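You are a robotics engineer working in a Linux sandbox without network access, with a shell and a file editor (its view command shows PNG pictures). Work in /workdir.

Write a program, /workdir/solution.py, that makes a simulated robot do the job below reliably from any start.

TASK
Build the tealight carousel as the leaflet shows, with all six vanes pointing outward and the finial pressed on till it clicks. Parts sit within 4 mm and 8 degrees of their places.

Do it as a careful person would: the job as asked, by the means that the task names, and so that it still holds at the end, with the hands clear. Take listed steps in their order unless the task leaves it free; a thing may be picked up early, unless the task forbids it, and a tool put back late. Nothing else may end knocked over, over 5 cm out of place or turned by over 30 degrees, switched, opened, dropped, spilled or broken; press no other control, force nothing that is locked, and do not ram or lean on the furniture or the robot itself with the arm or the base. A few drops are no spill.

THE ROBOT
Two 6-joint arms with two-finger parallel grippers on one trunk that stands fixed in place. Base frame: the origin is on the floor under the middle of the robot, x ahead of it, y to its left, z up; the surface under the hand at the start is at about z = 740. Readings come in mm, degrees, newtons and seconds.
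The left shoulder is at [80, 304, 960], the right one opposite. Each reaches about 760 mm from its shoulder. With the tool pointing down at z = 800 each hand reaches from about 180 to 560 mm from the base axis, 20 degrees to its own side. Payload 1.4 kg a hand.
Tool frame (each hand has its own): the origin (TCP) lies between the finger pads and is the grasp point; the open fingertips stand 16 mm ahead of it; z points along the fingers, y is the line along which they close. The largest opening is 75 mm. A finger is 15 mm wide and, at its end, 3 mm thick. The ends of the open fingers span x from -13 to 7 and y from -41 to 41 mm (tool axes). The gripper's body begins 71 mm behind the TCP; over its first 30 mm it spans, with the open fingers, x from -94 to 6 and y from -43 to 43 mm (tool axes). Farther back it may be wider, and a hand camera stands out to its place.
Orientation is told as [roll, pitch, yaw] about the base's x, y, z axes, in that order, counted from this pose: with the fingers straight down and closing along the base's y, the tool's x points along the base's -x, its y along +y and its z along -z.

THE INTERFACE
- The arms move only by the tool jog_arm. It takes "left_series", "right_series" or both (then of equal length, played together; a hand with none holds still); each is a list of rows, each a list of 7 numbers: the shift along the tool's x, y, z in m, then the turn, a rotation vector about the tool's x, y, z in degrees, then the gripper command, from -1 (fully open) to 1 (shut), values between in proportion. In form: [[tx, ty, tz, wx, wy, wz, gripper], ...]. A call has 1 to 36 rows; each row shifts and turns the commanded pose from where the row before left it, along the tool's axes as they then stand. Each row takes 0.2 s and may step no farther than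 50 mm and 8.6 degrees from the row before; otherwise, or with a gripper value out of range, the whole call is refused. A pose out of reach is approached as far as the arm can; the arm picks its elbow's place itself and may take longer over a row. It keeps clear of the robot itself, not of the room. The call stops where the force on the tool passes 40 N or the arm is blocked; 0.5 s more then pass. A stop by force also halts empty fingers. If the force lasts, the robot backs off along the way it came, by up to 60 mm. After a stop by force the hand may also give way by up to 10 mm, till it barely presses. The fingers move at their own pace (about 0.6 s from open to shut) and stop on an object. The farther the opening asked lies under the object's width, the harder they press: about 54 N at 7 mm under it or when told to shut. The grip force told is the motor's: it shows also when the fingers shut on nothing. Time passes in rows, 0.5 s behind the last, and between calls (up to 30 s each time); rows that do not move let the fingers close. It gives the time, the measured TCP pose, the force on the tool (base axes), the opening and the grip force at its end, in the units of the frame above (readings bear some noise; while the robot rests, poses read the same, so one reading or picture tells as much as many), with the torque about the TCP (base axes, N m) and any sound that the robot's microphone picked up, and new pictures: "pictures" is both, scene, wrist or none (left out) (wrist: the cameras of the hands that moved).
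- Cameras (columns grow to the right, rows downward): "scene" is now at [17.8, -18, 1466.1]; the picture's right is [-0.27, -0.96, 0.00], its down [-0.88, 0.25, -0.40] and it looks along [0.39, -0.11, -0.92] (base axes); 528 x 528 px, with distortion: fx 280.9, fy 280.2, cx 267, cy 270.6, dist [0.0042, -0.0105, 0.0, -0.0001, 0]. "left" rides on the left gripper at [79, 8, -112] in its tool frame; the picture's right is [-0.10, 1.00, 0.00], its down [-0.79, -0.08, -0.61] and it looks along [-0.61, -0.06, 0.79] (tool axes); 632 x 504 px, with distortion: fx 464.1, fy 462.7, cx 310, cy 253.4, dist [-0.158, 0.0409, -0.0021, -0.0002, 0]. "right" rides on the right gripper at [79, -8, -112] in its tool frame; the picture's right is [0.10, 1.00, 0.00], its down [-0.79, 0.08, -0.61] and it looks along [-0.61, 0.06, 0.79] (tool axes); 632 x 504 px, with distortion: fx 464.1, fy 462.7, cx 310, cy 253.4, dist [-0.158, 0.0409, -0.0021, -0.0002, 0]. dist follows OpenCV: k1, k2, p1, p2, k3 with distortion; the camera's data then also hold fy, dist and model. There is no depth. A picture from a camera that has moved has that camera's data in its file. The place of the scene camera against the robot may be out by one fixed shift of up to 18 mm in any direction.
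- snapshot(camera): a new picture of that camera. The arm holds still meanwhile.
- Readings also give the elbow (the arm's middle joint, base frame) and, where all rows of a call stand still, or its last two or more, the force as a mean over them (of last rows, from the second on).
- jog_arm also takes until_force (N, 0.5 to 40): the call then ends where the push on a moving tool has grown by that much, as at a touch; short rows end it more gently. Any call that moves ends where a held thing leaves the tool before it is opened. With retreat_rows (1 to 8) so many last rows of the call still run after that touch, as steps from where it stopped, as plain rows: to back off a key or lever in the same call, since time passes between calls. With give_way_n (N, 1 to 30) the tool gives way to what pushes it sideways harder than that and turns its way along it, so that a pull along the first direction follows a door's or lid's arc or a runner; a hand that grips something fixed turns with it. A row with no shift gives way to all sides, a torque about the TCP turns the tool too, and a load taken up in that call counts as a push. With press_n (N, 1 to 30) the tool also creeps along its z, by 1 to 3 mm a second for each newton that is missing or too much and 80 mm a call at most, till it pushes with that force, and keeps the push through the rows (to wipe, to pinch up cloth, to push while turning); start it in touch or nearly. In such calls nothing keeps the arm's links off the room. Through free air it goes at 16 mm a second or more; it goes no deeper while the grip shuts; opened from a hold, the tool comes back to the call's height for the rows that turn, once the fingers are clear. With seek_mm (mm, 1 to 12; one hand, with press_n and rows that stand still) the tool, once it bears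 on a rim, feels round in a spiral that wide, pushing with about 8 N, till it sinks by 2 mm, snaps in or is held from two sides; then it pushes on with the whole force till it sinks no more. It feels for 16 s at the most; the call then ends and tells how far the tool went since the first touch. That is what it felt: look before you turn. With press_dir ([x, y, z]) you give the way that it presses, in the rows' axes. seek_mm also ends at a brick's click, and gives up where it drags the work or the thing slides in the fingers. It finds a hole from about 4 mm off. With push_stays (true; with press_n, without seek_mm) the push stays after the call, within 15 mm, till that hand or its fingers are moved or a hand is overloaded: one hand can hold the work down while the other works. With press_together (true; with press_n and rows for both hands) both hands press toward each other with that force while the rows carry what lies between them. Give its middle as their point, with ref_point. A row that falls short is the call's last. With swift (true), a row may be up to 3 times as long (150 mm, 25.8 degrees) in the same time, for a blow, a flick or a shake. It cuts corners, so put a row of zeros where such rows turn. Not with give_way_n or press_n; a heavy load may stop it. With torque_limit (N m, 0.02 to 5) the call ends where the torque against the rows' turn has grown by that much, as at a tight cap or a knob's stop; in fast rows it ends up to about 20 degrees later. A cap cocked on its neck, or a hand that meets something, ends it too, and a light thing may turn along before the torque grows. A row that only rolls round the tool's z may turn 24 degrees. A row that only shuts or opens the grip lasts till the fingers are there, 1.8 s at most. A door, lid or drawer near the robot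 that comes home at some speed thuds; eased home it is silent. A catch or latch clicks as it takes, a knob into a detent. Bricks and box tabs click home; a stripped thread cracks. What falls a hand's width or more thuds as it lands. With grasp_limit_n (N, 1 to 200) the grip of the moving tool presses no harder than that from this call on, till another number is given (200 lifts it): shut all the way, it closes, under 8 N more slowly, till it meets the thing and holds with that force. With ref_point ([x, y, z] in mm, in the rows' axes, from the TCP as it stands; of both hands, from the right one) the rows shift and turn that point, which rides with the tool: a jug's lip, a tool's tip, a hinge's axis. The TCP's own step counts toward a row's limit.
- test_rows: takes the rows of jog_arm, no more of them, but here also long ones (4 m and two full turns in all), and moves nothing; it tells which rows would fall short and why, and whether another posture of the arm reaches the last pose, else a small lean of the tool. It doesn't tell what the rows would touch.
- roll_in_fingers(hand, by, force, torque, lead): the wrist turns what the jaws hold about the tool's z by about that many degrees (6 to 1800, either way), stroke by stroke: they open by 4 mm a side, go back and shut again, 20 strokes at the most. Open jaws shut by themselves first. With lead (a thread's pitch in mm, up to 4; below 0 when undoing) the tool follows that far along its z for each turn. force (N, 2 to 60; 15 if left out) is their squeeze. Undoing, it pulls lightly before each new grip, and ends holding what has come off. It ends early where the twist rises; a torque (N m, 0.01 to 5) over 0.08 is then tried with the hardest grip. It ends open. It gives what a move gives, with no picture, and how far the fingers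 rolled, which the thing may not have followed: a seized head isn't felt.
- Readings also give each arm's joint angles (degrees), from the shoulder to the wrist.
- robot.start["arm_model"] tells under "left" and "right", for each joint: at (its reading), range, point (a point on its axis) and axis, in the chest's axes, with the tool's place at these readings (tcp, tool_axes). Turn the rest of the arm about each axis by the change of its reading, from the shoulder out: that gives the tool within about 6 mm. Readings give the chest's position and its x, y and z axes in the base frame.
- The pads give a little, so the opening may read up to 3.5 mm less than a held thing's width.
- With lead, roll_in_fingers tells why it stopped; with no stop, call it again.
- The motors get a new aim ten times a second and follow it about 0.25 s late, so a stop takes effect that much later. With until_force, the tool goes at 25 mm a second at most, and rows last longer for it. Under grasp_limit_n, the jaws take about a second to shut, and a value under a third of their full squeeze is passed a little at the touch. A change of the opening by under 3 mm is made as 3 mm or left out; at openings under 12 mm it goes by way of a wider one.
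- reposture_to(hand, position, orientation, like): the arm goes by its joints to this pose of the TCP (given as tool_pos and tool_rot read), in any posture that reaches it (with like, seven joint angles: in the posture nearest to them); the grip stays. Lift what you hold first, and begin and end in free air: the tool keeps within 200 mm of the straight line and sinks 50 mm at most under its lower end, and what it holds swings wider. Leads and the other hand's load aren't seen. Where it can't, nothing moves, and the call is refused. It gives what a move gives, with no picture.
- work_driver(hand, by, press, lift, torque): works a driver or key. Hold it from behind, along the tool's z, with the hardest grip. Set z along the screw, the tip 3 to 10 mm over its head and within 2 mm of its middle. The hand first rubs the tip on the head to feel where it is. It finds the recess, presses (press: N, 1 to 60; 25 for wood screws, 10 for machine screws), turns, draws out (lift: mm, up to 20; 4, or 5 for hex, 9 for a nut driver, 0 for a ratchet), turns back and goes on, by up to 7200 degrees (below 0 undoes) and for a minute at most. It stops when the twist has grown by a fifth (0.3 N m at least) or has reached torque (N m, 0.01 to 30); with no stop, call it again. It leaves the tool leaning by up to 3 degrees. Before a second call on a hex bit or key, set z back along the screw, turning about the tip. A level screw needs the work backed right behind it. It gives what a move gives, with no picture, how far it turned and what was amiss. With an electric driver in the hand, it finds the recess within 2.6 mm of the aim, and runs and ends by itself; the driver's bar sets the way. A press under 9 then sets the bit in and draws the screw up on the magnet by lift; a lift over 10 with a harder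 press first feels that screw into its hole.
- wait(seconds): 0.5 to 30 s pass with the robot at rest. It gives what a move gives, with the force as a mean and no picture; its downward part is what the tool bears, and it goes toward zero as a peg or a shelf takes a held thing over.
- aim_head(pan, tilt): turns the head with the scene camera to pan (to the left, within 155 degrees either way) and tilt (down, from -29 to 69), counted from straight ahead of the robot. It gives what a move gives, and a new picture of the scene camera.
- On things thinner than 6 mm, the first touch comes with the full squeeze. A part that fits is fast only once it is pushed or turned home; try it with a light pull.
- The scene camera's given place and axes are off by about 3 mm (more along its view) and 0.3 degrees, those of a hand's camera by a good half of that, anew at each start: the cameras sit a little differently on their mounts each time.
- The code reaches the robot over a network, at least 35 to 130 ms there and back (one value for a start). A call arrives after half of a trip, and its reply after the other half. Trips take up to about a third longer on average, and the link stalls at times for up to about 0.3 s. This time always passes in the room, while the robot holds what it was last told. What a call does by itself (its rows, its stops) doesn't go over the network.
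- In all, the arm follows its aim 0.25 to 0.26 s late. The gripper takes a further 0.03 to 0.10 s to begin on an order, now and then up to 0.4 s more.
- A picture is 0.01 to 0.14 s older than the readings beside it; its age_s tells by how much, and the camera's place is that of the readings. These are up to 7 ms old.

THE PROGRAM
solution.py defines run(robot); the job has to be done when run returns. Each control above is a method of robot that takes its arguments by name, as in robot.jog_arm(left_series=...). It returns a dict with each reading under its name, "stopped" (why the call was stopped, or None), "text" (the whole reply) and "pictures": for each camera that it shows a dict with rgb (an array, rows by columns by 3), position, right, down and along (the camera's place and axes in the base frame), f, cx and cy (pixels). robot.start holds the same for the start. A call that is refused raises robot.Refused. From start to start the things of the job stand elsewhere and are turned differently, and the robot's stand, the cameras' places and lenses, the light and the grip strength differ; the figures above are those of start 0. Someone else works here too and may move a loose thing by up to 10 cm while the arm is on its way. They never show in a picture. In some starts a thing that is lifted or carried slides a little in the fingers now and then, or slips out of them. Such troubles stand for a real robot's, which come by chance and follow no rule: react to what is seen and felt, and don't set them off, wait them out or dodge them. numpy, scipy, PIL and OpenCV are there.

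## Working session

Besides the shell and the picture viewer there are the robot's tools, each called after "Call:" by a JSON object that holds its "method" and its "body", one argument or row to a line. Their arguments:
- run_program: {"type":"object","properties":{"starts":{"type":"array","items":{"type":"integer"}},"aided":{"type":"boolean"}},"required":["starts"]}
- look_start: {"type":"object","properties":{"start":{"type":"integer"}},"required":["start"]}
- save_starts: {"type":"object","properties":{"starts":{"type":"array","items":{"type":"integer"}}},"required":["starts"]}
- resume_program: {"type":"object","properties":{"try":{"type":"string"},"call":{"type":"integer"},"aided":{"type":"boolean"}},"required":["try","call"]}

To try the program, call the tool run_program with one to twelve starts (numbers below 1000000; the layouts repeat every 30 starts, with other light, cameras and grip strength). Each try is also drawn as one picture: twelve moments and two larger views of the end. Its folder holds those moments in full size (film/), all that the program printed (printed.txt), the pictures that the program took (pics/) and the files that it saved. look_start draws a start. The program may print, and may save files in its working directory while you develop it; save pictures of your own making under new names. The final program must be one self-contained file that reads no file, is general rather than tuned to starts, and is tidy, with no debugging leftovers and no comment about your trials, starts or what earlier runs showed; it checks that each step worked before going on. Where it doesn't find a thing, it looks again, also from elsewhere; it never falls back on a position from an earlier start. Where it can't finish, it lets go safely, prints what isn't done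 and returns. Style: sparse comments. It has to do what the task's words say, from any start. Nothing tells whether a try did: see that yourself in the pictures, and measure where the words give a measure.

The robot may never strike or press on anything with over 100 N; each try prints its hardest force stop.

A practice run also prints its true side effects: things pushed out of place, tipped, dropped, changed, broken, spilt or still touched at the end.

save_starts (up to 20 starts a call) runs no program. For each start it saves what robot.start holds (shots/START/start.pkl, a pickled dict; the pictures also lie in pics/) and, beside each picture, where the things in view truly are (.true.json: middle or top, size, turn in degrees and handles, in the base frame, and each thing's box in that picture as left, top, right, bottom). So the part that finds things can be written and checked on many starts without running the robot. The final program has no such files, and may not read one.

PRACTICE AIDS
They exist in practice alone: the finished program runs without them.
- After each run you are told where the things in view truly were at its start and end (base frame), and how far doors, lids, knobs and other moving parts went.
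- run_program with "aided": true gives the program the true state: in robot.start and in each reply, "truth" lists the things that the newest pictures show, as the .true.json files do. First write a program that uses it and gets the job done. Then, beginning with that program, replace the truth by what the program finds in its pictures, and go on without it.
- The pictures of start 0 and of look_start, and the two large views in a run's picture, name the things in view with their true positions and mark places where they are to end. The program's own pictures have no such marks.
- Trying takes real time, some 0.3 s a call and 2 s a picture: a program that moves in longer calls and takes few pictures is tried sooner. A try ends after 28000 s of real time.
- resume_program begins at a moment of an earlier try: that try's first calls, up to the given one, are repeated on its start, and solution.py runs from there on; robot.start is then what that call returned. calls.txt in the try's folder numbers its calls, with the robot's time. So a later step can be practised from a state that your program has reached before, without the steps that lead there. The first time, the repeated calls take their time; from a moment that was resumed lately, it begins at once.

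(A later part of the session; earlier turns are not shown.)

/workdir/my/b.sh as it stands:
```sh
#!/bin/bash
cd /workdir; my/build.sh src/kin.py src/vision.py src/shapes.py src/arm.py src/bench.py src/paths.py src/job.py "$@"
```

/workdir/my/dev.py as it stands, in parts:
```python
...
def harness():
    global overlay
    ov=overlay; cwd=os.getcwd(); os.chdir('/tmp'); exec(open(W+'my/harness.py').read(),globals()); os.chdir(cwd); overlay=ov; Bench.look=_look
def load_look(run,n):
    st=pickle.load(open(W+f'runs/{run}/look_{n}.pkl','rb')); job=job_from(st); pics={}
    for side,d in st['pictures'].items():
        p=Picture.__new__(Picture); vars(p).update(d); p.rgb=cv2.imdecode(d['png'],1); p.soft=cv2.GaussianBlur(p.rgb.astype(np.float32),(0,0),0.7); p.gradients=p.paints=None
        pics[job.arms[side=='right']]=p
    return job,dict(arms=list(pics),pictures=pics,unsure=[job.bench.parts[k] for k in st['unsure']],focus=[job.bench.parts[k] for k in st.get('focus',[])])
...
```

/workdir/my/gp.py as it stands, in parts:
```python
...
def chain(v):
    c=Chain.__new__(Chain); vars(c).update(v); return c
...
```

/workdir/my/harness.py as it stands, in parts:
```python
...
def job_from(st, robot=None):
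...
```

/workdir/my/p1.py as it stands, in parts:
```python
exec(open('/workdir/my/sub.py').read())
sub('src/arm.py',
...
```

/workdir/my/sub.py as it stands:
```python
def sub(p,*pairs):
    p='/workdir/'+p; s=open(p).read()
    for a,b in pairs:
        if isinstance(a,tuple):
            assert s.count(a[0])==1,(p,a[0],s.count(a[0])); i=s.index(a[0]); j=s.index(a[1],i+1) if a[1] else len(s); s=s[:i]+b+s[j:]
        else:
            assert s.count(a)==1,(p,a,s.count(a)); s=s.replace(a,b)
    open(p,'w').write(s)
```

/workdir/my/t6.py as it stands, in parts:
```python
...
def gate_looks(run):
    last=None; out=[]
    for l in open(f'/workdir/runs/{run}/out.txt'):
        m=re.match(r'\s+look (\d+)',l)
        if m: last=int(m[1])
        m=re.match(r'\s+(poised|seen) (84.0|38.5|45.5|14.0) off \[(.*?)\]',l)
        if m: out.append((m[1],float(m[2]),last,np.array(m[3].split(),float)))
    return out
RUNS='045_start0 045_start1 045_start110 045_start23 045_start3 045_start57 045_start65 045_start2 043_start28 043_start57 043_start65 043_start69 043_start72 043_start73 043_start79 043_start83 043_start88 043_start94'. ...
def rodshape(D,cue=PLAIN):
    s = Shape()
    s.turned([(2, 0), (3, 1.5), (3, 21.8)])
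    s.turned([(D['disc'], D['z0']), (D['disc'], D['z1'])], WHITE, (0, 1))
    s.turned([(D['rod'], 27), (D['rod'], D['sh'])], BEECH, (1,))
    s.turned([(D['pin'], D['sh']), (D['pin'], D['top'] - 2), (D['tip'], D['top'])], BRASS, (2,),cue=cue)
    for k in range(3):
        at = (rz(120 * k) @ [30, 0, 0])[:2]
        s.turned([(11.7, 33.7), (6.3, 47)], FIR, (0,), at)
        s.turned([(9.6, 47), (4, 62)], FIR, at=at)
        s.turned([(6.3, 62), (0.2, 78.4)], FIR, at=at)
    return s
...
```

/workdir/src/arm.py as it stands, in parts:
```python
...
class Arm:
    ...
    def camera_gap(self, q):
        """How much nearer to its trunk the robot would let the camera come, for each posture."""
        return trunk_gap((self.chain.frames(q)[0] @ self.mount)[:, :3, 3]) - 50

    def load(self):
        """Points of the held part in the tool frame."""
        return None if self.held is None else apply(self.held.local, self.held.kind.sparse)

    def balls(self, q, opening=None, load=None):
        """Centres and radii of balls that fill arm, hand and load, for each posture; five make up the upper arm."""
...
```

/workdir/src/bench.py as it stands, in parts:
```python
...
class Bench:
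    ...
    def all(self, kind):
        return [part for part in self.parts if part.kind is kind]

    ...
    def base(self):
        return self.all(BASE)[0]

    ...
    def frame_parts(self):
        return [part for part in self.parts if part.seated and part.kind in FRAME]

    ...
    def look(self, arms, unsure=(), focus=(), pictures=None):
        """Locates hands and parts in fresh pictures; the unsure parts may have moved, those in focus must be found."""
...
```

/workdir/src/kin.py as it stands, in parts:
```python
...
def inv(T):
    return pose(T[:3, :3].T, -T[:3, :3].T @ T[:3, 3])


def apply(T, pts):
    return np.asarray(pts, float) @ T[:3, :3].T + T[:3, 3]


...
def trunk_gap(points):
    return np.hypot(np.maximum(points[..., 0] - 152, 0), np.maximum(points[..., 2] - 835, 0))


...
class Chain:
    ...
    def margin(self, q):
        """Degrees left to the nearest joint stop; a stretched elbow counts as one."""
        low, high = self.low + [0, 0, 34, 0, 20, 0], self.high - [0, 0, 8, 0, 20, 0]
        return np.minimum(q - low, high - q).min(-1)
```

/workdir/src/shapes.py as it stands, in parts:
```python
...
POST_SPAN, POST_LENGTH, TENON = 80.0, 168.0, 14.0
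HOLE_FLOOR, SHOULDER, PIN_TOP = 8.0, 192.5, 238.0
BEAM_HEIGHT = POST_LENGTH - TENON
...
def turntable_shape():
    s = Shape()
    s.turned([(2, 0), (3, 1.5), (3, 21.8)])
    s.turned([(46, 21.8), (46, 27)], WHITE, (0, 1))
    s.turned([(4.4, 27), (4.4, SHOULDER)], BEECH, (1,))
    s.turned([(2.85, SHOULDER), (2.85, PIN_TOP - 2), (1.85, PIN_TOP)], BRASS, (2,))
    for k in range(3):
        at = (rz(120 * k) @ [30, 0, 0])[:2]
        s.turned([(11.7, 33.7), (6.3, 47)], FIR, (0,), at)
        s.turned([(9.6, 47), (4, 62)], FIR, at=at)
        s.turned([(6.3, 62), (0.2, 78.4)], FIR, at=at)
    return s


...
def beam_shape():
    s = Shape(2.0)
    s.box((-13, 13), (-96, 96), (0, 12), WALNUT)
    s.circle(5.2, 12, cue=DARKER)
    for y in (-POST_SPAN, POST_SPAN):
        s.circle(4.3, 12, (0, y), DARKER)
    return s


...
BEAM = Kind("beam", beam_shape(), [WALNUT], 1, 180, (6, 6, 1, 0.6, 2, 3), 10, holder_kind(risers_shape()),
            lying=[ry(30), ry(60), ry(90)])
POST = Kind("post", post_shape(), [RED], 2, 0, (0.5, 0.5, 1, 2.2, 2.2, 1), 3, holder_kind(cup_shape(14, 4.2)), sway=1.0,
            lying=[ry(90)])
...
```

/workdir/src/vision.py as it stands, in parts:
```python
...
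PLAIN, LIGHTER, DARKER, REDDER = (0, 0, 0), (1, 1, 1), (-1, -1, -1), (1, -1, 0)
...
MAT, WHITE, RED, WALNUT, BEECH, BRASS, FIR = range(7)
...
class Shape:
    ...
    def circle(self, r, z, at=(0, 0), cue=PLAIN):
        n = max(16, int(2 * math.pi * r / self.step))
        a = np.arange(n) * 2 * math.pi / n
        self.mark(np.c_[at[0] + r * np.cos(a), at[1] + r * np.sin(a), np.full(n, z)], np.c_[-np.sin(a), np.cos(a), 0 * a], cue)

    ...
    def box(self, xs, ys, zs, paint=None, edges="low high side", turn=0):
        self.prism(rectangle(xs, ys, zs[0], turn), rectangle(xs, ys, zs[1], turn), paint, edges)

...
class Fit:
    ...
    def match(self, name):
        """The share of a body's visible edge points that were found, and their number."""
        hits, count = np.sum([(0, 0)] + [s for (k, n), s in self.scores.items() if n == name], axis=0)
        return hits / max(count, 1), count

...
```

```bash
cd /workdir && awk '/STEP beam/,/STEP hub/' runs/045_start2/out.txt | sed -E 's/ +/ /g' | cut -c1-150 | tail -52; grep -h -B3 "poised 14.0" runs/04[35]_*/out.txt | grep reach | sed -E 's/.*\[//; s/\]//' | python3 -c "
import sys,numpy as np
a=np.array([l.split() for l in sys.stdin],float); print(len(a),np.percentile(a[:,2],[0,1,2,5,50,95,100]))"
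```

```text
 seen 84.0 off [ 1.74 -0.32 79.29] tilt [-0.11 0.17] yaw -0.1 [ 0.4 -0.51 84. ] 
 sink [-0.31 -0.9 71.36] [ 0. -0.8 -0.5] 
 sink [-0.43 -0.81 65.46] [ 1.1 -0.3 0.5] 
 sink [-1.02 -0.3 58.97] [-0.3 0. -2. ] 
 sink [-1.02 -0.1 58.97] [-2.5 0. -1.8] 
 look 279 r 851/1040 d=0.6mm,0.1° l 1279/1513 d=0.2mm,0.0° held 0.86/332 [ 0. -0.1 -0. -0.3 0. 0. ] tealight7:0.59/58 1.0s
 reach [-0.15 0.09 1.34]
 reach [ 0.34 -0.72 -0.56]
 look 283 r 835/1033 d=0.1mm,0.1° l 1249/1488 d=0.1mm,0.0° held 0.88/329 [ 0. -0. -0.1 -0.2 0.1 0. ] tealight7:0.59/54 1.1s
 poised 38.5 off [ 0.67 -1.05 44.86] tilt [-0.31 -0.15] yaw 0.1 [ 0.29 -0.42 38.5 ] 
 tap [-4.62 -1.78 -0.76] [2.9 1. 1.4] 
 look 286 r 880/1085 d=0.4mm,0.2° l 1281/1522 d=0.1mm,0.0° held 0.87/341 [ 0. -0. -0. -0.1 0. 0. ] 1.1s
 seen 38.5 off [-4.57 -1.78 37.98] tilt [0.83 0.46] yaw -0.2 [ 0.29 -0.42 38.5 ] 
 reach [-0.48 -0.92 -0.54]
 look 289 r 867/1065 d=0.7mm,0.2° l 1261/1502 d=0.1mm,0.0° held 0.88/337 [ 0.1 0. 0.1 -0. -0.1 -0. ] tealight7:0.60/57 1.1s
 poised 38.5 off [ 0.15 -1.29 44.45] tilt [-0.02 -0.02] yaw 0.0 [ 0.29 -0.42 38.5 ] 
 tap [-0.54 0.91 -3.89] [ 0.6 1.2 -0.4] 
 look 292 r 839/1042 d=0.5mm,0.0° l 1241/1475 d=0.2mm,0.0° held 0.83/337 [ 0. -0. 0.1 -0. -0. -0. ] tealight7:0.54/57 1.1s
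 seen 38.5 off [ 0.01 -0.05 34.62] tilt [ 0.07 -0.14] yaw 0.1 [ 0.29 -0.42 38.5 ] 
 sink [-1.43 1.68 27.35] [ 0.2 1.9 -0.2] 
 look 295 r 832/1051 d=0.5mm,0.1° l 1229/1463 d=0.2mm,0.0° held 0.86/341 [ 0. -0. -0. -0. 0. 0.] tealight7:0.49/55 1.2s
 reach [-0.06 1. 3.72]
 reach [-12.49 -4.45 -16.6 ]
 look 299 r 907/1152 d=1.7mm,0.2° l 1272/1535 d=0.4mm,0.1° held 0.88/334 [ 0. 0. -0.1 0.1 -0. 0. ] 3.2s
 poised 14.0 off [-13.2 -1.51 37.85] tilt [3.71 1.54] yaw -0.2 [-0.47 1.4 14. ] 
 tap [ 0.3 0.03 -0.3 ] [ 2.8 -1.1 -0.2] 
 look 302 r 874/1086 d=0.8mm,0.1° l 1180/1423 d=0.1mm,0.0° held 0.91/323 [-0. 0. -0.2 -0. 0.1 -0. ] tealight7:0.53/60 3.3s
 seen 14.0 off [-0.03 2.36 12.84] tilt [ 0.07 -0.06] yaw 0.2 [-0.47 1.4 14. ] 
 reach [-12.12 -2.88 -16.96]
 reach [2.97 3.08 5.94]
 reach [3.5 0.76 6.93]
 look 307 r 822/1036 d=0.8mm,0.2° l 1201/1431 d=0.1mm,0.1° held 0.81/325 [ 0.2 0. 0.4 0.2 -0.8 -0.1] tealight7:0.58/59 1.0s
 poised 14.0 off [ 2.82 1.95 12.99] tilt [-0.85 0.01] yaw 0.3 [-0.47 1.4 14. ] 
 tap [ 0.11 0.71 -1.89] [1. 0.6 0.3] 
 look 310 r 855/1070 d=0.5mm,0.1° l 1205/1440 d=0.2mm,0.1° held 0.77/324 [ 0.1 0. 0.2 0.1 -0.5 -0. ] tealight7:0.59/61 1.1s
 seen 14.0 off [-0.68 1.27 12.35] tilt [0.42 0.55] yaw 0.2 [-0.47 1.4 14. ] 
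 sink [-0.5 -0.47 6.46] [0.7 0.4 1.5] 
 sink [-2.18 -1.63 3.88] [0.9 0.6 1.6] 
 sink [-2.18 -1.5 3.82] [ 1.9 -0.9 2.4] 
 look 315 r 913/1124 d=0.4mm,0.1° l 1217/1437 d=0.1mm,0.0° held 0.82/287 [ 0.8 0.2 0.3 1.5 -4.3 -0.3] 3.2s
 sunk off [-1.71 -1.39 6.32] tilt [2.47 4.73] yaw 1.6 
 sink [-2.58 -2.29 4.52] [-1. -0.8 2.1] 
 sink [-2.87 -2.03 4.41] [-1.8 -1.5 2.7] 
 look 319 r 938/1129 d=0.3mm,0.1° l 1174/1400 d=0.1mm,0.0° held 0.72/307 [ 0.3 0.2 -0. 0.7 -2.7 -0.2] 3.3s
 sunk off [-2.65 -2.41 5.57] tilt [2.49 3.66] yaw 0.8 
 sink [-3.55 -2.6 4.31] [-2.5 -0.6 2.5] 
 sink [-3.91 -1.46 4.24] [-0.2 0.2 3.6] 
 look 323 r 918/1107 d=0.6mm,0.2° l 1196/1423 d=0.1mm,0.0° held 0.86/304 [ 0.7 0.3 -0.1 2.3 -3.2 -0.7] 3.5s
 sunk off [-3.4 -1.46 6.48] tilt [4.51 4.21] yaw 1.1 
 look 327 r 1023/1282 d=1.9mm,0.4° l 1192/1546 d=0.2mm,0.1° post3:0.57/117 beam10:0.60/379 3.6s
 END off [-0.84 -2.68 -0.06] tilt [ 2.92 -0.19] yaw -0.3 (np.float64(0.5963060686015831), np.int64(379)) beam [ 458. -204.] -88.0 hub [510. -10.] -80.
STEP hub 327 cpu 137
37 [-16.6    -11.7796  -6.9592  -1.858    0.18     5.796    6.93  ]
```

```bash
cd /workdir && python3 - <<'E'
exec(open('/workdir/my/sub.py').read())
sub('src/shapes.py',
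 ("HOLE_FLOOR, SHOULDER, PIN_TOP = 8.0, 192.5, 238.0","HOLE_FLOOR, SHOULDER, PIN_TOP = 8.0, 192.5, 239.2"),
 ("[(46, 21.8), (46, 27)]","[(46.1, 21.7), (46.1, 26.7)]"),("[(2, 0), (3, 1.5), (3, 21.8)]","[(2, 0), (3, 1.5), (3, 21.7)]"),
 ("[(4.4, 27), (4.4, SHOULDER)]","[(4.5, 26.7), (4.5, SHOULDER - 0.3)]"),
 ("[(2.85, SHOULDER), (2.85, PIN_TOP - 2), (1.85, PIN_TOP)]","[(2.96, SHOULDER - 0.3), (2.96, PIN_TOP - 2), (1.72, PIN_TOP)]"),
 ("""    s.box((-13, 13), (-96, 96), (0, 12), WALNUT)
    s.circle(5.2, 12, cue=DARKER)""","""    s.box((-12.85, 12.85), (-95.7, 95.7), (0.15, 11.85), WALNUT)
    s.circle(5.4, 11.9, cue=DARKER)"""),("s.circle(4.3, 12, (0, y), DARKER)","s.circle(4.4, 11.9, (0, y), DARKER)"))
E
cat > my/t8.py <<'E'
exec(open('/workdir/my/t6.py').read().split("if __name__")[0])
for run in RUNS[int(sys.argv[1])::2]:
    L=[x for x in gate_looks(run) if x[1]==14.0 and x[2]>[y for y in gate_looks(run) if y[1]==84][0][2]][:8]
    for what,g,n,off in L:
        job,k=load_look(run,n); b=job.bench; k['unsure']=b.frame_parts()
        fit=b.look(**k); beam=b.all(BEAM)[0]; Bi=inv(b.base.pose)
        if not beam.held: continue
        out=''
        for p in sorted(b.all(POST),key=lambda p:p.home[1]):
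            tip=apply(Bi@p.pose,(0,0,168)); h=apply(inv(beam.pose)@p.pose,(0,0,168)); h[1]-=80*np.sign(h[1]); h=(Bi@beam.pose)[:3,:3]@h
            out+=f' tip {(tip-p.home)[:2].round(1)} rel {(-h).round(1)}'
        print(run[:3]+run[9:],n,what[0],out,flush=True)
E
(python3 my/t8.py 0 > /tmp/a.txt 2>&1 & python3 my/t8.py 1 > /tmp/b.txt 2>&1; wait); cat /tmp/a.txt /tmp/b.txt | sed -E 's/ +/ /g'
```

```text
0450 544 p tip [-0.3 -1.7] rel [0.3 2.1 6.9] tip [ 0.5 -1.1] rel [-0.8 1.5 7.1]
0450 547 s tip [-0.8 0. ] rel [-0. -0.2 -3.7] tip [-0.8 -1.1] rel [-0.5 1. -4. ]
045110 290 p tip [-0.9 0.6] rel [0.2 1. 5. ] tip [-0.9 2.7] rel [ 1. -1.1 5.5]
045110 293 s tip [-1.1 1.1] rel [-0.1 -0.1 -0.8] tip [-2.2 2. ] rel [ 0.4 -1.1 -0.6]
045110 296 p tip [-0.8 0.5] rel [-0.4 0.4 6.3] tip [-0.5 1.7] rel [-0.9 -0.9 7. ]
045110 299 s tip [-0.8 1.3] rel [ 0.8 -0.6 -2.8] tip [-0.8 2.1] rel [ 0.6 -1.3 -2.2]
0453 297 p tip [-0.8 1. ] rel [ 1.5 -1. 5.5] tip [ 2.2 -0.3] rel [-2. 0.3 5.1]
0453 300 s tip [-0.8 1.1] rel [ 0.8 -0.2 -4. ] tip [ 2.1 -0.1] rel [-1.9 1. -3.5]
04565 326 p tip [-2.4 -0.1] rel [ 1.8 -2.8 6.6] tip [ 0.7 -0.2] rel [-0.9 -2.8 5.5]
04565 329 s tip [-1.7 -0.2] rel [ 0.3 -1.4 1.4] tip [-0.3 0. ] rel [-0.8 -1.6 0.2]
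04565 334 p tip [-1.4 -0.3] rel [7.2 2.1 0.8] tip [ 0.6 -0.2] rel [3.8 2. 1.1]
04565 337 s tip [-6. -2.] rel [ 0.9 0.3 -0.3] tip [ 0.1 -0.1] rel [-3.7 -1.6 0.4]
04565 341 p tip [-2.7 -0.1] rel [2.9 0.1 5.8] tip [ 0.6 -0. ] rel [-0.5 0.1 6.5]
04565 344 s tip [-1.5 -0.3] rel [ 1.2 0.7 -3.7] tip [ 0.5 -0.1] rel [-0.2 0.4 -3.2]
04328 371 p tip [-1.2 1.6] rel [-0.7 1.1 5.9] tip [-0.5 1.3] rel [-0.9 1.4 6.3]
04328 374 s tip [-1.3 2.5] rel [ 0.2 -0.6 -4.5] tip [-0.7 2. ] rel [-0.1 -0.1 -4.1]
04365 679 p tip [0. 0.3] rel [-0.1 -0.2 5.6] tip [-0.7 0.2] rel [ 0.9 -0.1 4.9]
04365 682 s tip [ 0.2 -0.6] rel [ 0.2 0.7 -2.3] tip [0.1 0.2] rel [ 0.6 -0. -2.2]
04372 282 p tip [ 0.4 -0.4] rel [-0.7 0.2 5.7] tip [-0.7 0.5] rel [ 0.6 -0.7 5.6]
04372 285 s tip [ 0.4 -0.4] rel [-0.3 -0.5 -3.2] tip [-0.6 0.4] rel [ 0.8 -1.3 -2.6]
04379 338 p tip [-0.3 0.2] rel [-0.6 1.7 6.5] tip [-1.1 3.1] rel [ 0.8 -1.3 8.2]
04379 341 s tip [-2.3 -1.4] rel [-1.3 0.9 -0. ] tip [-1.9 2. ] rel [-0.7 -2.4 -0.6]
04379 344 p tip [-0.2 0. ] rel [-0.6 1.2 6.2] tip [-0.7 2.4] rel [ 1. -1.2 7.7]
04379 347 s tip [-0.2 0.9] rel [ 0.1 -0.5 -2.8] tip [-0.3 1.9] rel [ 0.9 -1.5 -2.4]
04388 325 p tip [-0.7 1.2] rel [0.8 0.4 7.2] tip [-0.6 1.3] rel [0.3 0.4 6.1]
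04388 328 s tip [-1.3 1.9] rel [-0.1 -0.4 -3.6] tip [-1.1 2.1] rel [ 0.3 -0.7 -2.8]
0451 408 p tip [-0.2 1.2] rel [ 0.4 -1.4 7. ] tip [ 0.2 -0.8] rel [0.1 0.5 6.5]
0451 411 s tip [-2.3 1. ] rel [-1.9 -2.1 0.2] tip [-3.5 -1.1] rel [-0.7 -0. -0.3]
0451 414 p tip [-0.2 1. ] rel [-0.4 -1.8 6.3] tip [ 0.1 -0.4] rel [ 0.5 -0.4 6.1]
0451 417 s tip [-0. 0.6] rel [ 0.7 -1.1 -1.5] tip [ 0.1 -0.9] rel [-0.3 0.4 -2.1]
04523 294 p tip [-0.2 -0.5] rel [-0.5 0.5 6.4] tip [-0.6 0.6] rel [-0.8 -0.5 6.9]
04523 297 s tip [-0.3 0.6] rel [ 1. -0.3 -2.7] tip [-0.1 0.8] rel [ 0.8 -0.6 -2.4]
04557 279 p tip [-0.7 0.9] rel [ 2.3 -2. 6.1] tip [ 2. -0.7] rel [-0.5 -0.4 5.8]
04557 282 s tip [-0.7 1.2] rel [ 0.5 -0. -3.2] tip [ 2.9 -0.1] rel [-1.8 1.3 -3.7]
0452 299 p tip [-0.8 1.9] rel [-12.3 -4.5 27. ] tip [-0.2 0.6] rel [-12.4 -3.3 22.6]
0452 302 s tip [-0.7 2.4] rel [ 1.2 -0.9 -0.1] tip [-0.3 0.8] rel [ 0.2 0.8 -0.8]
0452 307 p tip [-5.8 1.5] rel [ 9.3 -0.3 0.1] tip [-3.4 0.6] rel [6. 0.5 0. ]
0452 310 s tip [-8.3 1.2] rel [ 8.1 -0.6 0.2] tip [-0.3 1. ] rel [-0.3 -0.4 -0.9]
04357 492 p tip [-0. 0.4] rel [ 0.8 -1.4 5.8] tip [ 0.4 -1.5] rel [0.3 0.5 5.8]
04357 495 s tip [ 0.5 -0.6] rel [-0.5 -0. -2.4] tip [ 0.4 -1.5] rel [ 0.2 0.8 -3.5]
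04369 303 p tip [-0.4 -0.8] rel [-1.1 0.2 5.7] tip [-0.7 1.2] rel [-0.8 -1.8 7.2]
04369 306 s tip [-0.4 -0.4] rel [ 0.9 -0. -3.2] tip [-0.4 1.8] rel [ 1.4 -2.3 -1.4]
04373 303 p tip [-0.5 -0.7] rel [-0.7 0.2 7. ] tip [-1.4 1.7] rel [ 0.5 -2.2 7.5]
04373 306 s tip [-0.7 -0.1] rel [-0.6 0.6 -2.9] tip [-2. 1.1] rel [ 0.4 -0.6 -2.1]
04383 269 p tip [ 0.2 -0.4] rel [-0.4 -0.1 5.3] tip [-0.1 0.2] rel [ 1. -0.7 5.7]
04383 272 s tip [ 0.4 -0.4] rel [-0.1 0. -3.1] tip [-0.1 0.2] rel [ 0.4 -0.6 -2.8]
04394 302 p tip [ 0. -0.7] rel [ 0.2 -0.2 7.4] tip [-0.1 -0.2] rel [ 0.5 -0.6 6.5]
04394 305 s tip [-0.6 -0.9] rel [ 0.1 1. -1.2] tip [-0. 0.7] rel [ 0. -0.6 -2.9]
```

```bash
cd /workdir && sed -n '521,$p' runs/045_start57/out.txt | grep -v "stops so far: [0-9]*$" | sed -E 's/ +/ /g' | cut -c1-230 | head -70; cat src/paths.py
```

```text
 look 625 r 1035/1165 d=1.2mm,0.2° l 1837/2077 d=0.8mm,0.2° held 0.09/87 [ -0. -0. -0. 0. -12. -0.] finial8:0.09/87 19.4s
 hover off [-2.28 5.92 29.53] tilt [ 5.76 -12.65] yaw -94.9 2 
 reach [-4.78 0.46 1.11]
 reach [-0.26 -0.55 0.67]
 look 629 r 967/1167 d=2.1mm,0.3° l 1858/2092 d=0.1mm,0.1° held 0.03/93 [-0. -0. -0. 0. 0. 0.] finial8:0.03/93 20.3s
 poised 10.9 off [-0.31 0.81 18.16] tilt [ 0.44 -0.31] yaw -100.0 [ 0. 0. 10.9] 
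 tap [ 0.08 -0.59 -2.26] [1.8 0.6 0.8] 
 look 632 r 1074/1237 d=0.6mm,0.1° l 1818/2071 d=0.1mm,0.0° held 0.03/29 [-17.5 -0.2 -11.6 0. 0. 0. ] finial8:0.03/29 19.1s
 seen 10.9 off [ -0.04 -0.27 -12.23] tilt [-0.18 0.27] yaw -100.0 [ 0. 0. 10.9] 
 sink [-0.39 1.03 -4.73] [1.2 0.8 0.4] 
 look 635 r 991/1152 d=0.6mm,0.0° l 1826/2079 d=0.3mm,0.1° held 0.55/65 [-14.2 -0.5 -9.8 0.8 -2.1 -1.9] finial8:0.55/65 19.6s
 sunk off [ 1.37 3.16 -22.54] tilt [-1.2 -2.67] yaw -100.3 
 press 8 [ 1.1 -0.2 1.3] [-0. 0.85 1.75 6. -0.09 -0.05]
 press 12 [-1.3 -1.3 4.5] [ 0.1 0.97 1.95 6.27 -0.09 -0.05]
 press 16 [ 0.4 -0.1 7.6] [-0.09 1.02 2.04 6.24 -0.18 -0.04]
 press 20 [-0.8 0. 10.9] [ 0.06 1.22 2.21 5.76 -0.12 -0.08]
 press 24 [-0.7 -0.3 15.6] [-0.03 1.6 2.3 5.3 -0.21 -0.08]
 press 28 [ 0. -0.9 17.6] [ 0.11 2.16 2.56 5.47 -0.15 -0.12]
 STOPPED 642 stopped in row 5 (right hand): the arm was blocked (hand on something outside); the commanded pose is now the measured one
 text 642 stops so far: 2 | stopped in row 5 (right hand): the arm was blocked (hand on something outside); the commanded pose is now the measured one
 TROUBLE the right arm was stopped: stopped in row 5 (right hand): the arm was blocked (hand on something outside); the commanded pose is now the measured one [642 t=1870]
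 look 651 r 63/82 d=1.5mm,0.3° l 1754/2018 d=0.6mm,0.2° held 0.04/80 [-17.6 -0.8 -11.4 0. 0. 0. ] finial8:0.04/80 12.5s
 hover off [-0.46 2.22 14.1 ] tilt [ 0. -1.09] yaw -93.1 2 
 reach [-0.79 -2.24 -0.4 ]
 reach [-0.05 0.27 0.75]
 look 655 r 52/62 d=3.5mm,0.6° l 1670/1958 d=0.2mm,0.1° held 0.70/37 [-29.7 -0.9 -18.6 0.8 -1.3 -1.5] 11.9s
 poised 10.9 off [ 6.18 3.88 -20.9 ] tilt [-1.56 -1.64] yaw -99.9 [ 0. 0. 10.9] 
 tap [ 0.38 0.77 -4. ] [ 1. -0.1 2.6] 
 look 658 r 0/0 d=0.0mm,0.0° l 1702/1960 d=0.2mm,0.1° held 0.35/23 [-12. -1. -7.1 0. 0. 0. ] 10.0s
 seen 10.9 off [ 0.17 0.36 -7.25] tilt [ 0.04 -0.21] yaw -100.1 [ 0. 0. 10.9] 
 sink [ 0.14 -0.31 -3. ] [-1.5 0.1 -1.3] 
 look 661 r 0/0 d=0.0mm,0.0° l 1681/1940 d=0.1mm,0.0° held 0.40/20 [-12. -1. -7.1 0. 0. 0. ] 10.2s
 sunk off [ 0.4 -0.21 -16.99] tilt [-0. 0.] yaw -100.1 
 press 8 [0.4 0.3 1.6] [-0.11 1.71 1.7 5.96 -0.8 -0.09]
 press 12 [0.5 0.2 2.9] [-0.03 2.35 2.2 6.45 -1.6 0.25]
 press 16 [-1.4 -0.5 0. ] [-0.06 3.45 3.14 8.36 -2.18 0.56]
 press 20 [-0.1 0.5 1.6] [-0.04 3.87 3.97 8.46 -2.87 1.1 ]
 press 24 [-0.1 0.6 1.8] [-0.07 4.91 4.76 8.5 -3.37 1.08]
 press 28 [-0.8 -0.6 1.7] [-0.08 5.65 5.29 8.58 -3.86 1.54]
 press 32 [-0.2 0.1 1.4] [-0.08 6.13 6.38 8.66 -3.86 1.79]
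 press 36 [0.6 0. 2.8] [-0.04 6.91 6.76 8.65 -4.11 2.21]
 press 40 [-0.2 -0.4 4. ] [-0.03 7.19 7.21 7.55 -4.2 2.46]
 press 44 [-1. -0.4 7.3] [-0.08 7.31 7.15 7.56 -4.34 2.42]
 TROUBLE the finial doesn't click [672 t=1971]
 look 680 r 0/0 d=0.0mm,0.0° l 981/1124 d=4.2mm,0.6° held 0.02/48 [-0. -0. -0. 0. 0. 0.] finial8:0.02/48 7.4s
 hover off [-1.01 -3.8 25.91] tilt [0.51 0.66] yaw 29.9 2 
 sink [-0.31 -0.91 15.66] [ 1.5 0.2 -1. ] 
 sink [-0.44 0. 7.16] [ 1.1 0.7 -1.9] 
 sink [-0.22 -0.01 -1.46] [ 0.7 0.2 -0.2] 
 look 685 r 92/92 d=2.6mm,0.8° l 974/1112 d=0.1mm,0.1° held 0.00/0 [-18.1 -1.5 -10.6 0. 0. 0. ] 6.2s
 sunk off [ 2.46 -0.79 -24.44] tilt [-0.3 0.78] yaw 30.4 
 look 689 r 0/0 d=0.0mm,0.0° l 1013/1195 d=0.1mm,0.0° finial8:0.35/43 1.7s
 END off [0. 0. 0.] tilt [0. 0.] yaw 30.0 (np.float64(0.3488372093023256), np.int64(43)) beam [ 459. -205.] -90.0 hub [ 460. -205.] -46.0 turn [ 460. -205.] -103.0 [689 t=2031]
 TROUBLE the left arm was stopped: out of reach [690 t=2041]
 GRASP finial right 25.0 56.52 [690 t=2041]
 look 693 r 112/143 d=4.1mm,0.4° finial8:0.50/60 0.4s
 look 695 r 74/125 d=0.8mm,1.3° finial8:0.34/73 0.6s
 TROUBLE the finial is not where it was [695 t=2050]
 TROUBLE the left arm was stopped: out of reach [696 t=2052]
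 TROUBLE the left arm was stopped: out of reach [697 t=2054]
 TROUBLE the left arm was stopped: out of reach [698 t=2055]
 TROUBLE the left arm was stopped: out of reach [699 t=2057]
FAILED finial the left arm was stopped: out of reach
TRAVEL_GAPS = np.array([30, 18, 14])  # to the parts, the room and the other arm


class Room:
    """The free space of one arm among the parts, the bench and the other arm."""

    def __init__(self, bench, arm, ignore=(), alone=False, ahead=()):
        """Ahead are postures that the other arm is about to take."""
        self.arm, self.bench = arm, bench
        solids = bench.solids(but=(arm.held, *ignore)) + [(part.pose, part.holder) for part in ignore if part.holder]
        skins = [apply(T, shape.skin) for T, shape in solids]
        self.tree = cKDTree(np.vstack(skins + [np.zeros(3)]), leafsize=32, balanced_tree=False)
        centres, radii = arm.partner.balls(np.array([arm.partner.q, *ahead]))
        self.others = None if alone else (centres.reshape(-1, 3), np.tile(radii, len(centres)))

    def gaps(self, q, opening=None, load=None):
        """For each posture, the least gaps to the parts, to the room and to the other arm."""
        centres, radii = self.arm.balls(q, opening, load)
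        other = np.full(len(centres), np.inf) if self.others is None else self.apart(centres, radii)
        shoulder, centres, radii = centres[:, :1], centres[:, 5:], radii[5:]
        parts = self.tree.query(centres, distance_upper_bound=85)[0] - radii
        room = np.minimum(self.bench.headroom(centres), np.linalg.norm(centres - shoulder, axis=2) - 62) - radii
        return np.c_[parts.min(1), np.minimum(room.min(1), self.arm.camera_gap(q)), other]

    def clearance(self, q, opening=None, load=None):
        return self.gaps(q, opening, load).min(1)

    def apart(self, centres, radii):
        """The gap to the other arm, beyond the berth that the robot itself insists on."""
        gaps = (cdist(centres.reshape(-1, 3), self.others[0]) - 1.15 * self.others[1]).min(1)
        return (gaps.reshape(len(centres), -1) - 1.15 * radii).min(1) - self.arm.berth - self.arm.partner.berth

    def route(self, goal):
        """A path of postures to the goal that keeps clear of everything, or None."""
        arm, load = self.arm, self.arm.load()
        ends = np.array([arm.q, goal])
        spare = self.gaps(ends, load=load)
        if spare[1].min() < 0:
            return None

        def free(q):
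            away = cdist(q * LEVER, ends * LEVER)
            needed = (spare - 2 + away[..., None] * [0.22, 0.1, 0.1] / spread).min(1)
            return (self.gaps(q, load=load) >= np.minimum(needed, TRAVEL_GAPS)).all(1)

        def between(a, b):
            q = np.linspace(a, b, int(np.linalg.norm((b - a) * LEVER) / 14) + 3)
            return free(q[1::4]).all() and free(q).all()

        random = np.random.default_rng(0)
        for spread in (1, 2, 3):
            if between(*ends):
                return [goal]
            nodes = arm.chain.fk(ends[0] + np.clip(random.uniform(-0.4, 1.4, (500, 1)), 0, 1) * (ends[1] - ends[0]))
            nodes[:, :3, 3] += (random.normal(0, 35, (500, 3)) + [0, 0, 50]) * spread * random.uniform(0.2, 1.3, (500, 1))
            nodes[:, :3, :3] = Rotation.from_rotvec(random.normal(0, 0.08 * spread, (500, 3))).as_matrix() @ nodes[:, :3, :3]
            ways_out = [shift(z=up) @ T @ shift(z=-back) for T in arm.chain.fk(ends) for up in (0, 50, 110) for back in (20, 60)]
            nodes = arm.chain.ik(np.concatenate([ways_out, nodes]))
            nodes = nodes[arm.chain.margin(nodes) > 3]
            nodes = np.vstack([ends, nodes[free(nodes)][:70]])
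            costs = cdist(nodes * LEVER, nodes * LEVER) + 60
            costs[0, 1] = costs[1, 0] = 0
            known = set()
            for _ in range(250):
                before = dijkstra(costs, indices=1, return_predecessors=True)[1]
                if before[0] < 0:
                    break
                path = [0]
                while path[-1] != 1:
                    path.append(before[path[-1]])
                for a, b in zip(path, path[1:]):
                    if (a, b) not in known and not between(nodes[a], nodes[b]):
                        costs[a, b] = costs[b, a] = 0
                        break
                    known.add((a, b))
                else:
                    return nodes[path[1:]]
        return None

    def viewpoint(self, points, beside=None, distances=(220, 270, 340, 420), best_dip=28):
        """A posture from which the camera sees the points and the base, if need be from another side than the eye beside."""
        arm, focus = self.arm, points.mean(0)
        poses, costs = [], []
        for bearing, dip in itertools.product(range(-180, 180, 10), (12, 20, 28, 36, 46, 58)):
            sight = rz(bearing) @ ry(dip) @ [1, 0, 0]
            apart = 1 if beside is None else np.linalg.norm(np.cross(sight, unit(focus - beside)))
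            for distance, above in itertools.product(distances, (-5, 4, 14)):
                hand = pointing(bearing, 52 - dip + above)
                hand[:3, 3] = focus - distance * sight - apply(hand, arm.mount[:3, 3])
                poses.append(hand)
                costs.append(distance / 10 + 70 * (1 - apart) + abs(dip - best_dip) * best_dip / 112)
        poses = np.array(poses)
        q, cameras = arm.joints_for(poses), poses @ arm.mount
        costs = np.array(costs) - 0.4 * np.minimum(arm.chain.margin(q), 15) + 0.05 * np.abs(q[:, 5])
        for wanted, weight in (points, 80), (apply(self.bench.base.pose, BASE.sparse[::20]), 20):
            x, y, z = np.moveaxis((wanted - cameras[:, None, :3, 3]) @ cameras[:, :3, :3], -1, 0)
            costs += weight * np.mean((np.abs(x) > 0.66 * z) | (np.abs(y + 0.1 * z) > 0.44 * z), axis=1)
        order = [k for k in np.argsort(costs) if arm.chain.margin(q[k]) > 4][:240]
        best, least = None, np.inf
        for k in np.array(order, int)[(self.gaps(q[order], WIDE_OPEN) > TRAVEL_GAPS + 5).all(1)] if order else []:
            if costs[k] < least:
                cost = costs[k] + 60 * np.mean(self.bench.hidden(arm, poses[k], points))
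                if cost < least:
                    best, least = q[k], cost
        return best
```

```bash
cd /workdir && grep -E "text (690|696|697|699|70[0-9])" runs/045_start57/out.txt | cut -c1-500; cat > my/t9.py <<'E'
exec(open('/workdir/my/dev.py').read()); harness()
for n in (689,690,696,699):
    job=job_from(pickle.load(open(f'/workdir/runs/045_start57/state_{n}.pkl','rb'))); a=job.arms[0]
    print(n,a.q,a.aim,a.chain.margin(a.q),a.camera_gap(a.q[None]),a.read[:3,3])
print(a.chain.low,a.chain.high)
E
python3 my/t9.py; sed -n 690p runs/045_start57/calls.txt | cut -c1-300; sed -n '/^class Chain/,$p' src/kin.py; grep -l "out of reach" runs/0[34]*/out.txt
```

```text
  text 690 left hand out of reach, approached as far as the arm can: row 33 (row 33: the arm would meet the robot's body; short by 4.0 mm and 1.0 degrees) | stops so far: 2
  text 696 left hand out of reach, approached as far as the arm can: row 1 (row 1: the arm would meet the robot's body; short by 6.0 mm and 1.0 degrees) | stops so far: 2
  text 697 left hand out of reach, approached as far as the arm can: row 1 (row 1: the arm would meet the robot's body; short by 6.0 mm and 1.0 degrees) | stops so far: 2
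  text 699 left hand out of reach, approached as far as the arm can: row 1 (row 1: the arm would meet the robot's body; short by 7.0 mm and 2.0 degrees) | stops so far: 2
  text 700 left hand out of reach, approached as far as the arm can: row 1 (row 1: the arm would meet the robot's body; short by 7.0 mm and 2.0 degrees) | stops so far: 2
  text 701 left hand out of reach, approached as far as the arm can: row 1 (row 1: the arm would meet the robot's body; short by 7.0 mm and 2.0 degrees) | stops so far: 2
  text 702 stops so far: 2
  text 703 stops so far: 2
689 [-15.21 -21.85 144.37  36.16 120.73  47.12] [-15.2  -22.08 144.18  35.98 120.83  47.15] 22.632693829190856 [72.91] [254.9 187.7 895.6]
690 [-92.81   3.66 119.81  58.45  65.88 -89.79] [-92.81   3.43 119.57  58.45  65.88 -89.79] 7.191151820347116 [81.74] [ 74.7  33.  894.8]
696 [-92.93   3.75 119.94  58.42  65.79 -90.26] [-92.93   3.53 119.7   58.42  65.79 -90.26] 7.0689710323093635 [80.63] [ 74.4  33.3 893.9]
699 [-93.05   3.7  120.05  58.39  65.7  -90.57] [-93.05   3.48 119.81  58.39  65.7  -90.57] 6.945086365625627 [80.22] [ 74.1  33.5 893.7]
[-100.  -88.    2.  -88.    2. -118.] [100. 118. 175.  88. 178. 118.]
690 2041.2 s jog_arm
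class Chain:
    """Kinematics of one arm in the base frame, for many postures at once; degrees, signed as on the right arm."""

    JOINTS = [0, 1, 3, 4, 5, 6]

    def __init__(self, start, side):
        model = start["arm_model"][side]
        at = np.array(model["at"], float)[self.JOINTS]
        points = np.array(model["point"], float)[self.JOINTS] + start["chest position"]
        self.low, self.high = np.array(model["range"], float)[self.JOINTS].T
        self.low[0], self.high[0] = -100, 100
        self.home = read_pose(start, side)
        self.foot = points[0]
        roll_axis = unit(model["axis"][6])
        wrist = points[5] + roll_axis * ((points[4] - points[5]) @ roll_axis)
        self.wrist = (wrist - start["chest position"] - model["tcp"]) @ np.array(model["tool_axes"], float).T * [1, 0, 1]
        flat = (np.vstack([points[:4], wrist]) - self.foot) @ rz(at[0] * model["axis"][0][2])
        # The links as complex numbers (out + i up) in the arm's plane, with all joints at zero.
        self.links = np.diff(flat[:, 0] + 1j * flat[:, 2]) * np.exp(1j * np.radians(np.cumsum(np.r_[0, at[1:4]])))

    def frames(self, q):
        """Tool poses, and the places of shoulder, elbow and both wrist joints."""
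        q = np.atleast_2d(q)
        pitch = np.cumsum(np.c_[np.zeros(len(q)), q[:, 1:4]], axis=1)
        flat = np.cumsum(self.links * np.exp(-1j * np.radians(pitch)), axis=1)
        swing = np.radians(q[:, :1])
        points = self.foot + np.stack([flat.real * np.cos(swing), flat.real * np.sin(swing), flat.imag], -1)
        hand = Rotation.from_euler("YXZ", np.c_[pitch[:, 3] - 180, 90 - q[:, 4], -q[:, 5]], degrees=True)
        T = np.tile(np.eye(4), (len(q), 1, 1))
        T[:, :3, :3] = (Rotation.from_rotvec(swing * [0, 0, 1]) * hand).as_matrix() @ DOWN
        T[:, :3, 3] = points[:, 3] - T[:, :3, :3] @ self.wrist
        return T, points

    def fk(self, q):
        T = self.frames(q)[0]
        return T[0] if np.ndim(q) == 1 else T

    def ik(self, goal):
        T = np.reshape(goal, (-1, 4, 4))
        wrist = T[:, :3, :3] @ self.wrist + T[:, :3, 3] - self.foot
        swing = np.arctan2(wrist[:, 1], wrist[:, 0])
        hand = Rotation.from_rotvec(-swing[:, None] * [0, 0, 1]) * Rotation.from_matrix(T[:, :3, :3] @ DOWN)
        pitch, yaw, roll = hand.as_euler("YXZ").T
        offset, upper, lower, last = self.links
        span = np.hypot(wrist[:, 0], wrist[:, 1]) + 1j * wrist[:, 2] - offset + last * np.exp(-1j * pitch)
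        bend = np.arccos(np.clip((np.abs(span) ** 2 - abs(upper) ** 2 - abs(lower) ** 2) / (2 * abs(upper * lower)), -1, 1))
        elbow = bend + np.angle(lower / upper)
        shoulder = np.angle((upper + lower * np.exp(-1j * elbow)) / span)
        q = np.degrees(np.c_[swing, shoulder, elbow, pitch + np.pi - shoulder - elbow, np.pi / 2 - yaw, -roll])
        return q[0] if np.ndim(goal) == 2 else q

    def margin(self, q):
        """Degrees left to the nearest joint stop; a stretched elbow counts as one."""
        low, high = self.low + [0, 0, 34, 0, 20, 0], self.high - [0, 0, 8, 0, 20, 0]
        return np.minimum(q - low, high - q).min(-1)
runs/030_start23/out.txt
runs/031_start50/out.txt
runs/042_start1/out.txt
runs/042_start11/out.txt
runs/042_start20/out.txt
runs/043_start110/out.txt
runs/043_start23/out.txt
runs/043_start72/out.txt
runs/045_start57/out.txt
```

```bash
cd /workdir && grep -n -A12 "^def trunk_gap" src/*.py; grep -h "out of reach, appr" runs/0[34]*/out.txt | sed -E 's/.*\(row [0-9]+: //' | cut -c1-70 | sed -E 's/;.*//' | sort | uniq -c; grep -c "robot's body" runs/0[34]*/out.txt | grep -v ":0"; cat > my/t9.py <<'E'
exec(open('/workdir/my/dev.py').read()); harness()
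job=job_from(pickle.load(open(f'/workdir/runs/045_start57/state_690.pkl','rb'))); a=job.arms[0]
c,r=a.balls(a.q[None],75); g=trunk_gap(c[0])-r
for i in np.argsort(g)[:8]: print(i,c[0,i].round(0),r[i],g[i].round(0))
print(a.read.round(2), c[0,[5,10,11]])
E
python3 my/t9.py
```

```text
src/kin.py:91:def trunk_gap(points):
src/kin.py-92-    return np.hypot(np.maximum(points[..., 0] - 152, 0), np.maximum(points[..., 2] - 835, 0))
src/kin.py-93-
src/kin.py-94-
src/kin.py-95-def read_pose(reply, side):
src/kin.py-96-    roll, pitch, yaw = reply[side + "_tool_rot"]
src/kin.py-97-    return pose(rz(yaw) @ ry(pitch) @ rx(roll) @ DOWN, reply[side + "_tool_pos"])
src/kin.py-98-
src/kin.py-99-
src/kin.py-100-class Chain:
src/kin.py-101-    """Kinematics of one arm in the base frame, for many postures at once; degrees, signed as on the right arm."""
src/kin.py-102-
src/kin.py-103-    JOINTS = [0, 1, 3, 4, 5, 6]
      1 joint 4 at its end (1 is at the shoulder)
      1 the arm can't take that pose from this posture
     21 the arm would meet the other arm
      7 the arm would meet the robot's body
runs/044_start1/out.txt:1
runs/045_start57/out.txt:7
22 [ 76.  -7. 883.] 1.75 46.0
23 [ 81.  70. 883.] 1.75 47.0
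20 [ 80.  -7. 885.] 1.75 48.0
21 [ 85.  70. 885.] 1.75 48.0
18 [ 84.  -8. 886.] 1.75 50.0
19 [ 89.  70. 887.] 1.75 50.0
30 [ 74.  -7. 887.] 2.1 50.0
31 [ 79.  71. 888.] 2.1 51.0
[[ -0.91   0.05   0.41  74.7 ]
 [  0.06   1.     0.01  33.  ]
 [ -0.41   0.04  -0.91 894.8 ]
 [  0.     0.     0.     1.  ]] [[  58.89  274.83 1223.98]
 [  48.38   36.49 1142.04]
 [  48.34   35.61 1068.05]]
```

```bash
cd /workdir && grep "robot's body" runs/044_start1/out.txt | cut -c1-200; cat > my/t9.py <<'E'
exec(open('/workdir/my/dev.py').read()); harness()
rows=[]
for f in glob.glob('/workdir/runs/04[345]_*/state_*.pkl')+glob.glob('/workdir/runs/030_*/state_*.pkl'):
    job=job_from(pickle.load(open(f,'rb')))
    for a in job.arms:
        cam=a.eye; c,r=a.balls(a.q[None]); c=c[0,10:]; r=r[10:]
        g=lambda p:np.hypot(np.maximum(p[...,0],0),np.maximum(np.abs(p[...,1])-60,0))
        rows.append((g(cam),(g(c)-r).min(),f.split('runs/')[1],a.side,cam.round(0)))
rows.sort(key=lambda r:r[0])
print(len(rows))
for r in rows[:24]: print('%.0f %.0f'%r[:2],*r[2:])
E
python3 my/t9.py
```

```text
right hand would fall short: row 33, 34 (row 33: the arm would meet the robot's body; short by 9.0 mm and 2.0 degrees; no clear posture reaches the last pose from here; it does with the tool turned by
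1148
0 -30 045_start57/state_697.pkl left [-43.  45. 966.]
0 -30 045_start57/state_699.pkl left [-44.  45. 966.]
0 -30 045_start57/state_695.pkl left [-43.  45. 966.]
0 -30 045_start57/state_698.pkl left [-43.  45. 966.]
0 -30 045_start57/state_696.pkl left [-43.  45. 966.]
0 -30 045_start57/state_690.pkl left [-43.  46. 967.]
75 41 045_start65/state_352.pkl left [  75.  -61. 1048.]
124 89 043_start73/state_654.pkl right [  91. -144.  934.]
132 96 043_start72/state_593.pkl left [ 127.  -96. 1024.]
137 108 043_start23/state_73.pkl left [132. -98. 902.]
151 117 030_start23/state_322.pkl left [ 151.   69. 1060.]
151 117 030_start23/state_321.pkl left [ 151.   69. 1060.]
153 116 043_start72/state_293.pkl left [ 147.  103. 1057.]
162 131 043_start23/state_29.pkl left [161. -73. 916.]
169 137 045_start57/state_290.pkl left [ 169.  -31. 1041.]
171 137 043_start110/state_649.pkl left [ 145. -151.  919.]
171 138 045_start3/state_307.pkl left [ 171.  -32. 1044.]
172 138 043_start110/state_663.pkl left [ 145. -151.  920.]
172 138 043_start110/state_734.pkl left [ 145. -152.  919.]
172 138 043_start110/state_745.pkl left [ 145. -152.  920.]
172 138 043_start110/state_742.pkl left [ 145. -152.  919.]
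172 138 043_start110/state_738.pkl left [ 145. -152.  919.]
172 138 043_start110/state_704.pkl left [ 146. -152.  919.]
172 139 043_start110/state_717.pkl left [ 146. -152.  919.]
```

```bash
cd /workdir && cat > my/gates.py <<'E'
import re,glob,sys,numpy as np,collections
np.set_printoptions(suppress=True,linewidth=200,precision=2)
Z=collections.defaultdict(list); H=collections.defaultdict(list)
for f in sum([glob.glob(f'/workdir/runs/{p}_*/out.txt') for p in sys.argv[1:]],[]):
    kind=None
    for l in open(f):
        m=re.match(r' GRASP (\w+)',l)
        if m: kind=m[1]
        m=re.match(r'\s+seen ([\d.]+) off \[(.*?)\]',l)
        if m: Z[kind,float(m[1])].append(float(m[2].split()[2])-float(m[1]))
        m=re.match(r'\s+look \d+ . .* . .*held ([\d.]+)/(\d+)',l)
        if m and l.count('d=')==2: H[kind].append(float(m[1]))
bins=np.r_[-20,np.arange(-5,2.1,0.5),20]
print(' '*18,' '.join('%4.1f'%b for b in bins[:-1]))
for k,v in Z.items(): print('%-18s'%str(k)[1:-1],' '.join('%4d'%c for c in np.histogram(v,bins)[0]))
for k,v in H.items(): print(k,len(v),np.percentile(v,[0,0.5,2,10,50]))
E
python3 my/gates.py 029 030 043 045
```

```text
                   -20.0 -5.0 -4.5 -4.0 -3.5 -3.0 -2.5 -2.0 -1.5 -1.0 -0.5  0.0  0.5  1.0  1.5  2.0
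'tealight', 6.2       2   10   15   39   40   32   18   11   14    5    4    0    1    0    0    0
'turntable', 14.0     1    4    3    8    6    6   11    2    1    4    9    1    2    1    0    0
'post', 14.0          3    3    7   24   22   14    5    6    6    3    2   12    5    0    1    1
'beam', 84.0          3    4   13    8    6    8    5    3    2    1    1    2    0    0    1    0
'beam', 38.5          4    3    7    7    2    9    6    2   18   79  112   39    3    0    1    0
'beam', 14.0          0    2    4    6    8   13    3    3    4    3    3    5    3    0    0    0
'hub', 45.5           0    3    4   11   12    6    3    0    0    0    0    2    1    0    0    0
'vane', 15.6          7    9   28   52   45   48   28   28    9   20   35    8    0    0    0    0
'finial', 10.9        7    4    4    8    5    5    3    1    1    0   84   30    3    0    0    1
tealight 730 [0.49 0.53 0.59 0.65 0.79]
turntable 202 [0.61 0.62 0.79 0.87 0.92]
post 394 [0.7  0.72 0.73 0.79 0.87]
beam 1001 [0.47 0.51 0.72 0.78 0.87]
hub 162 [0.85 0.87 0.87 0.88 0.9 ]
vane 1824 [0.56 0.63 0.67 0.72 0.81]
finial 490 [0.   0.03 0.55 0.68 0.77]
```

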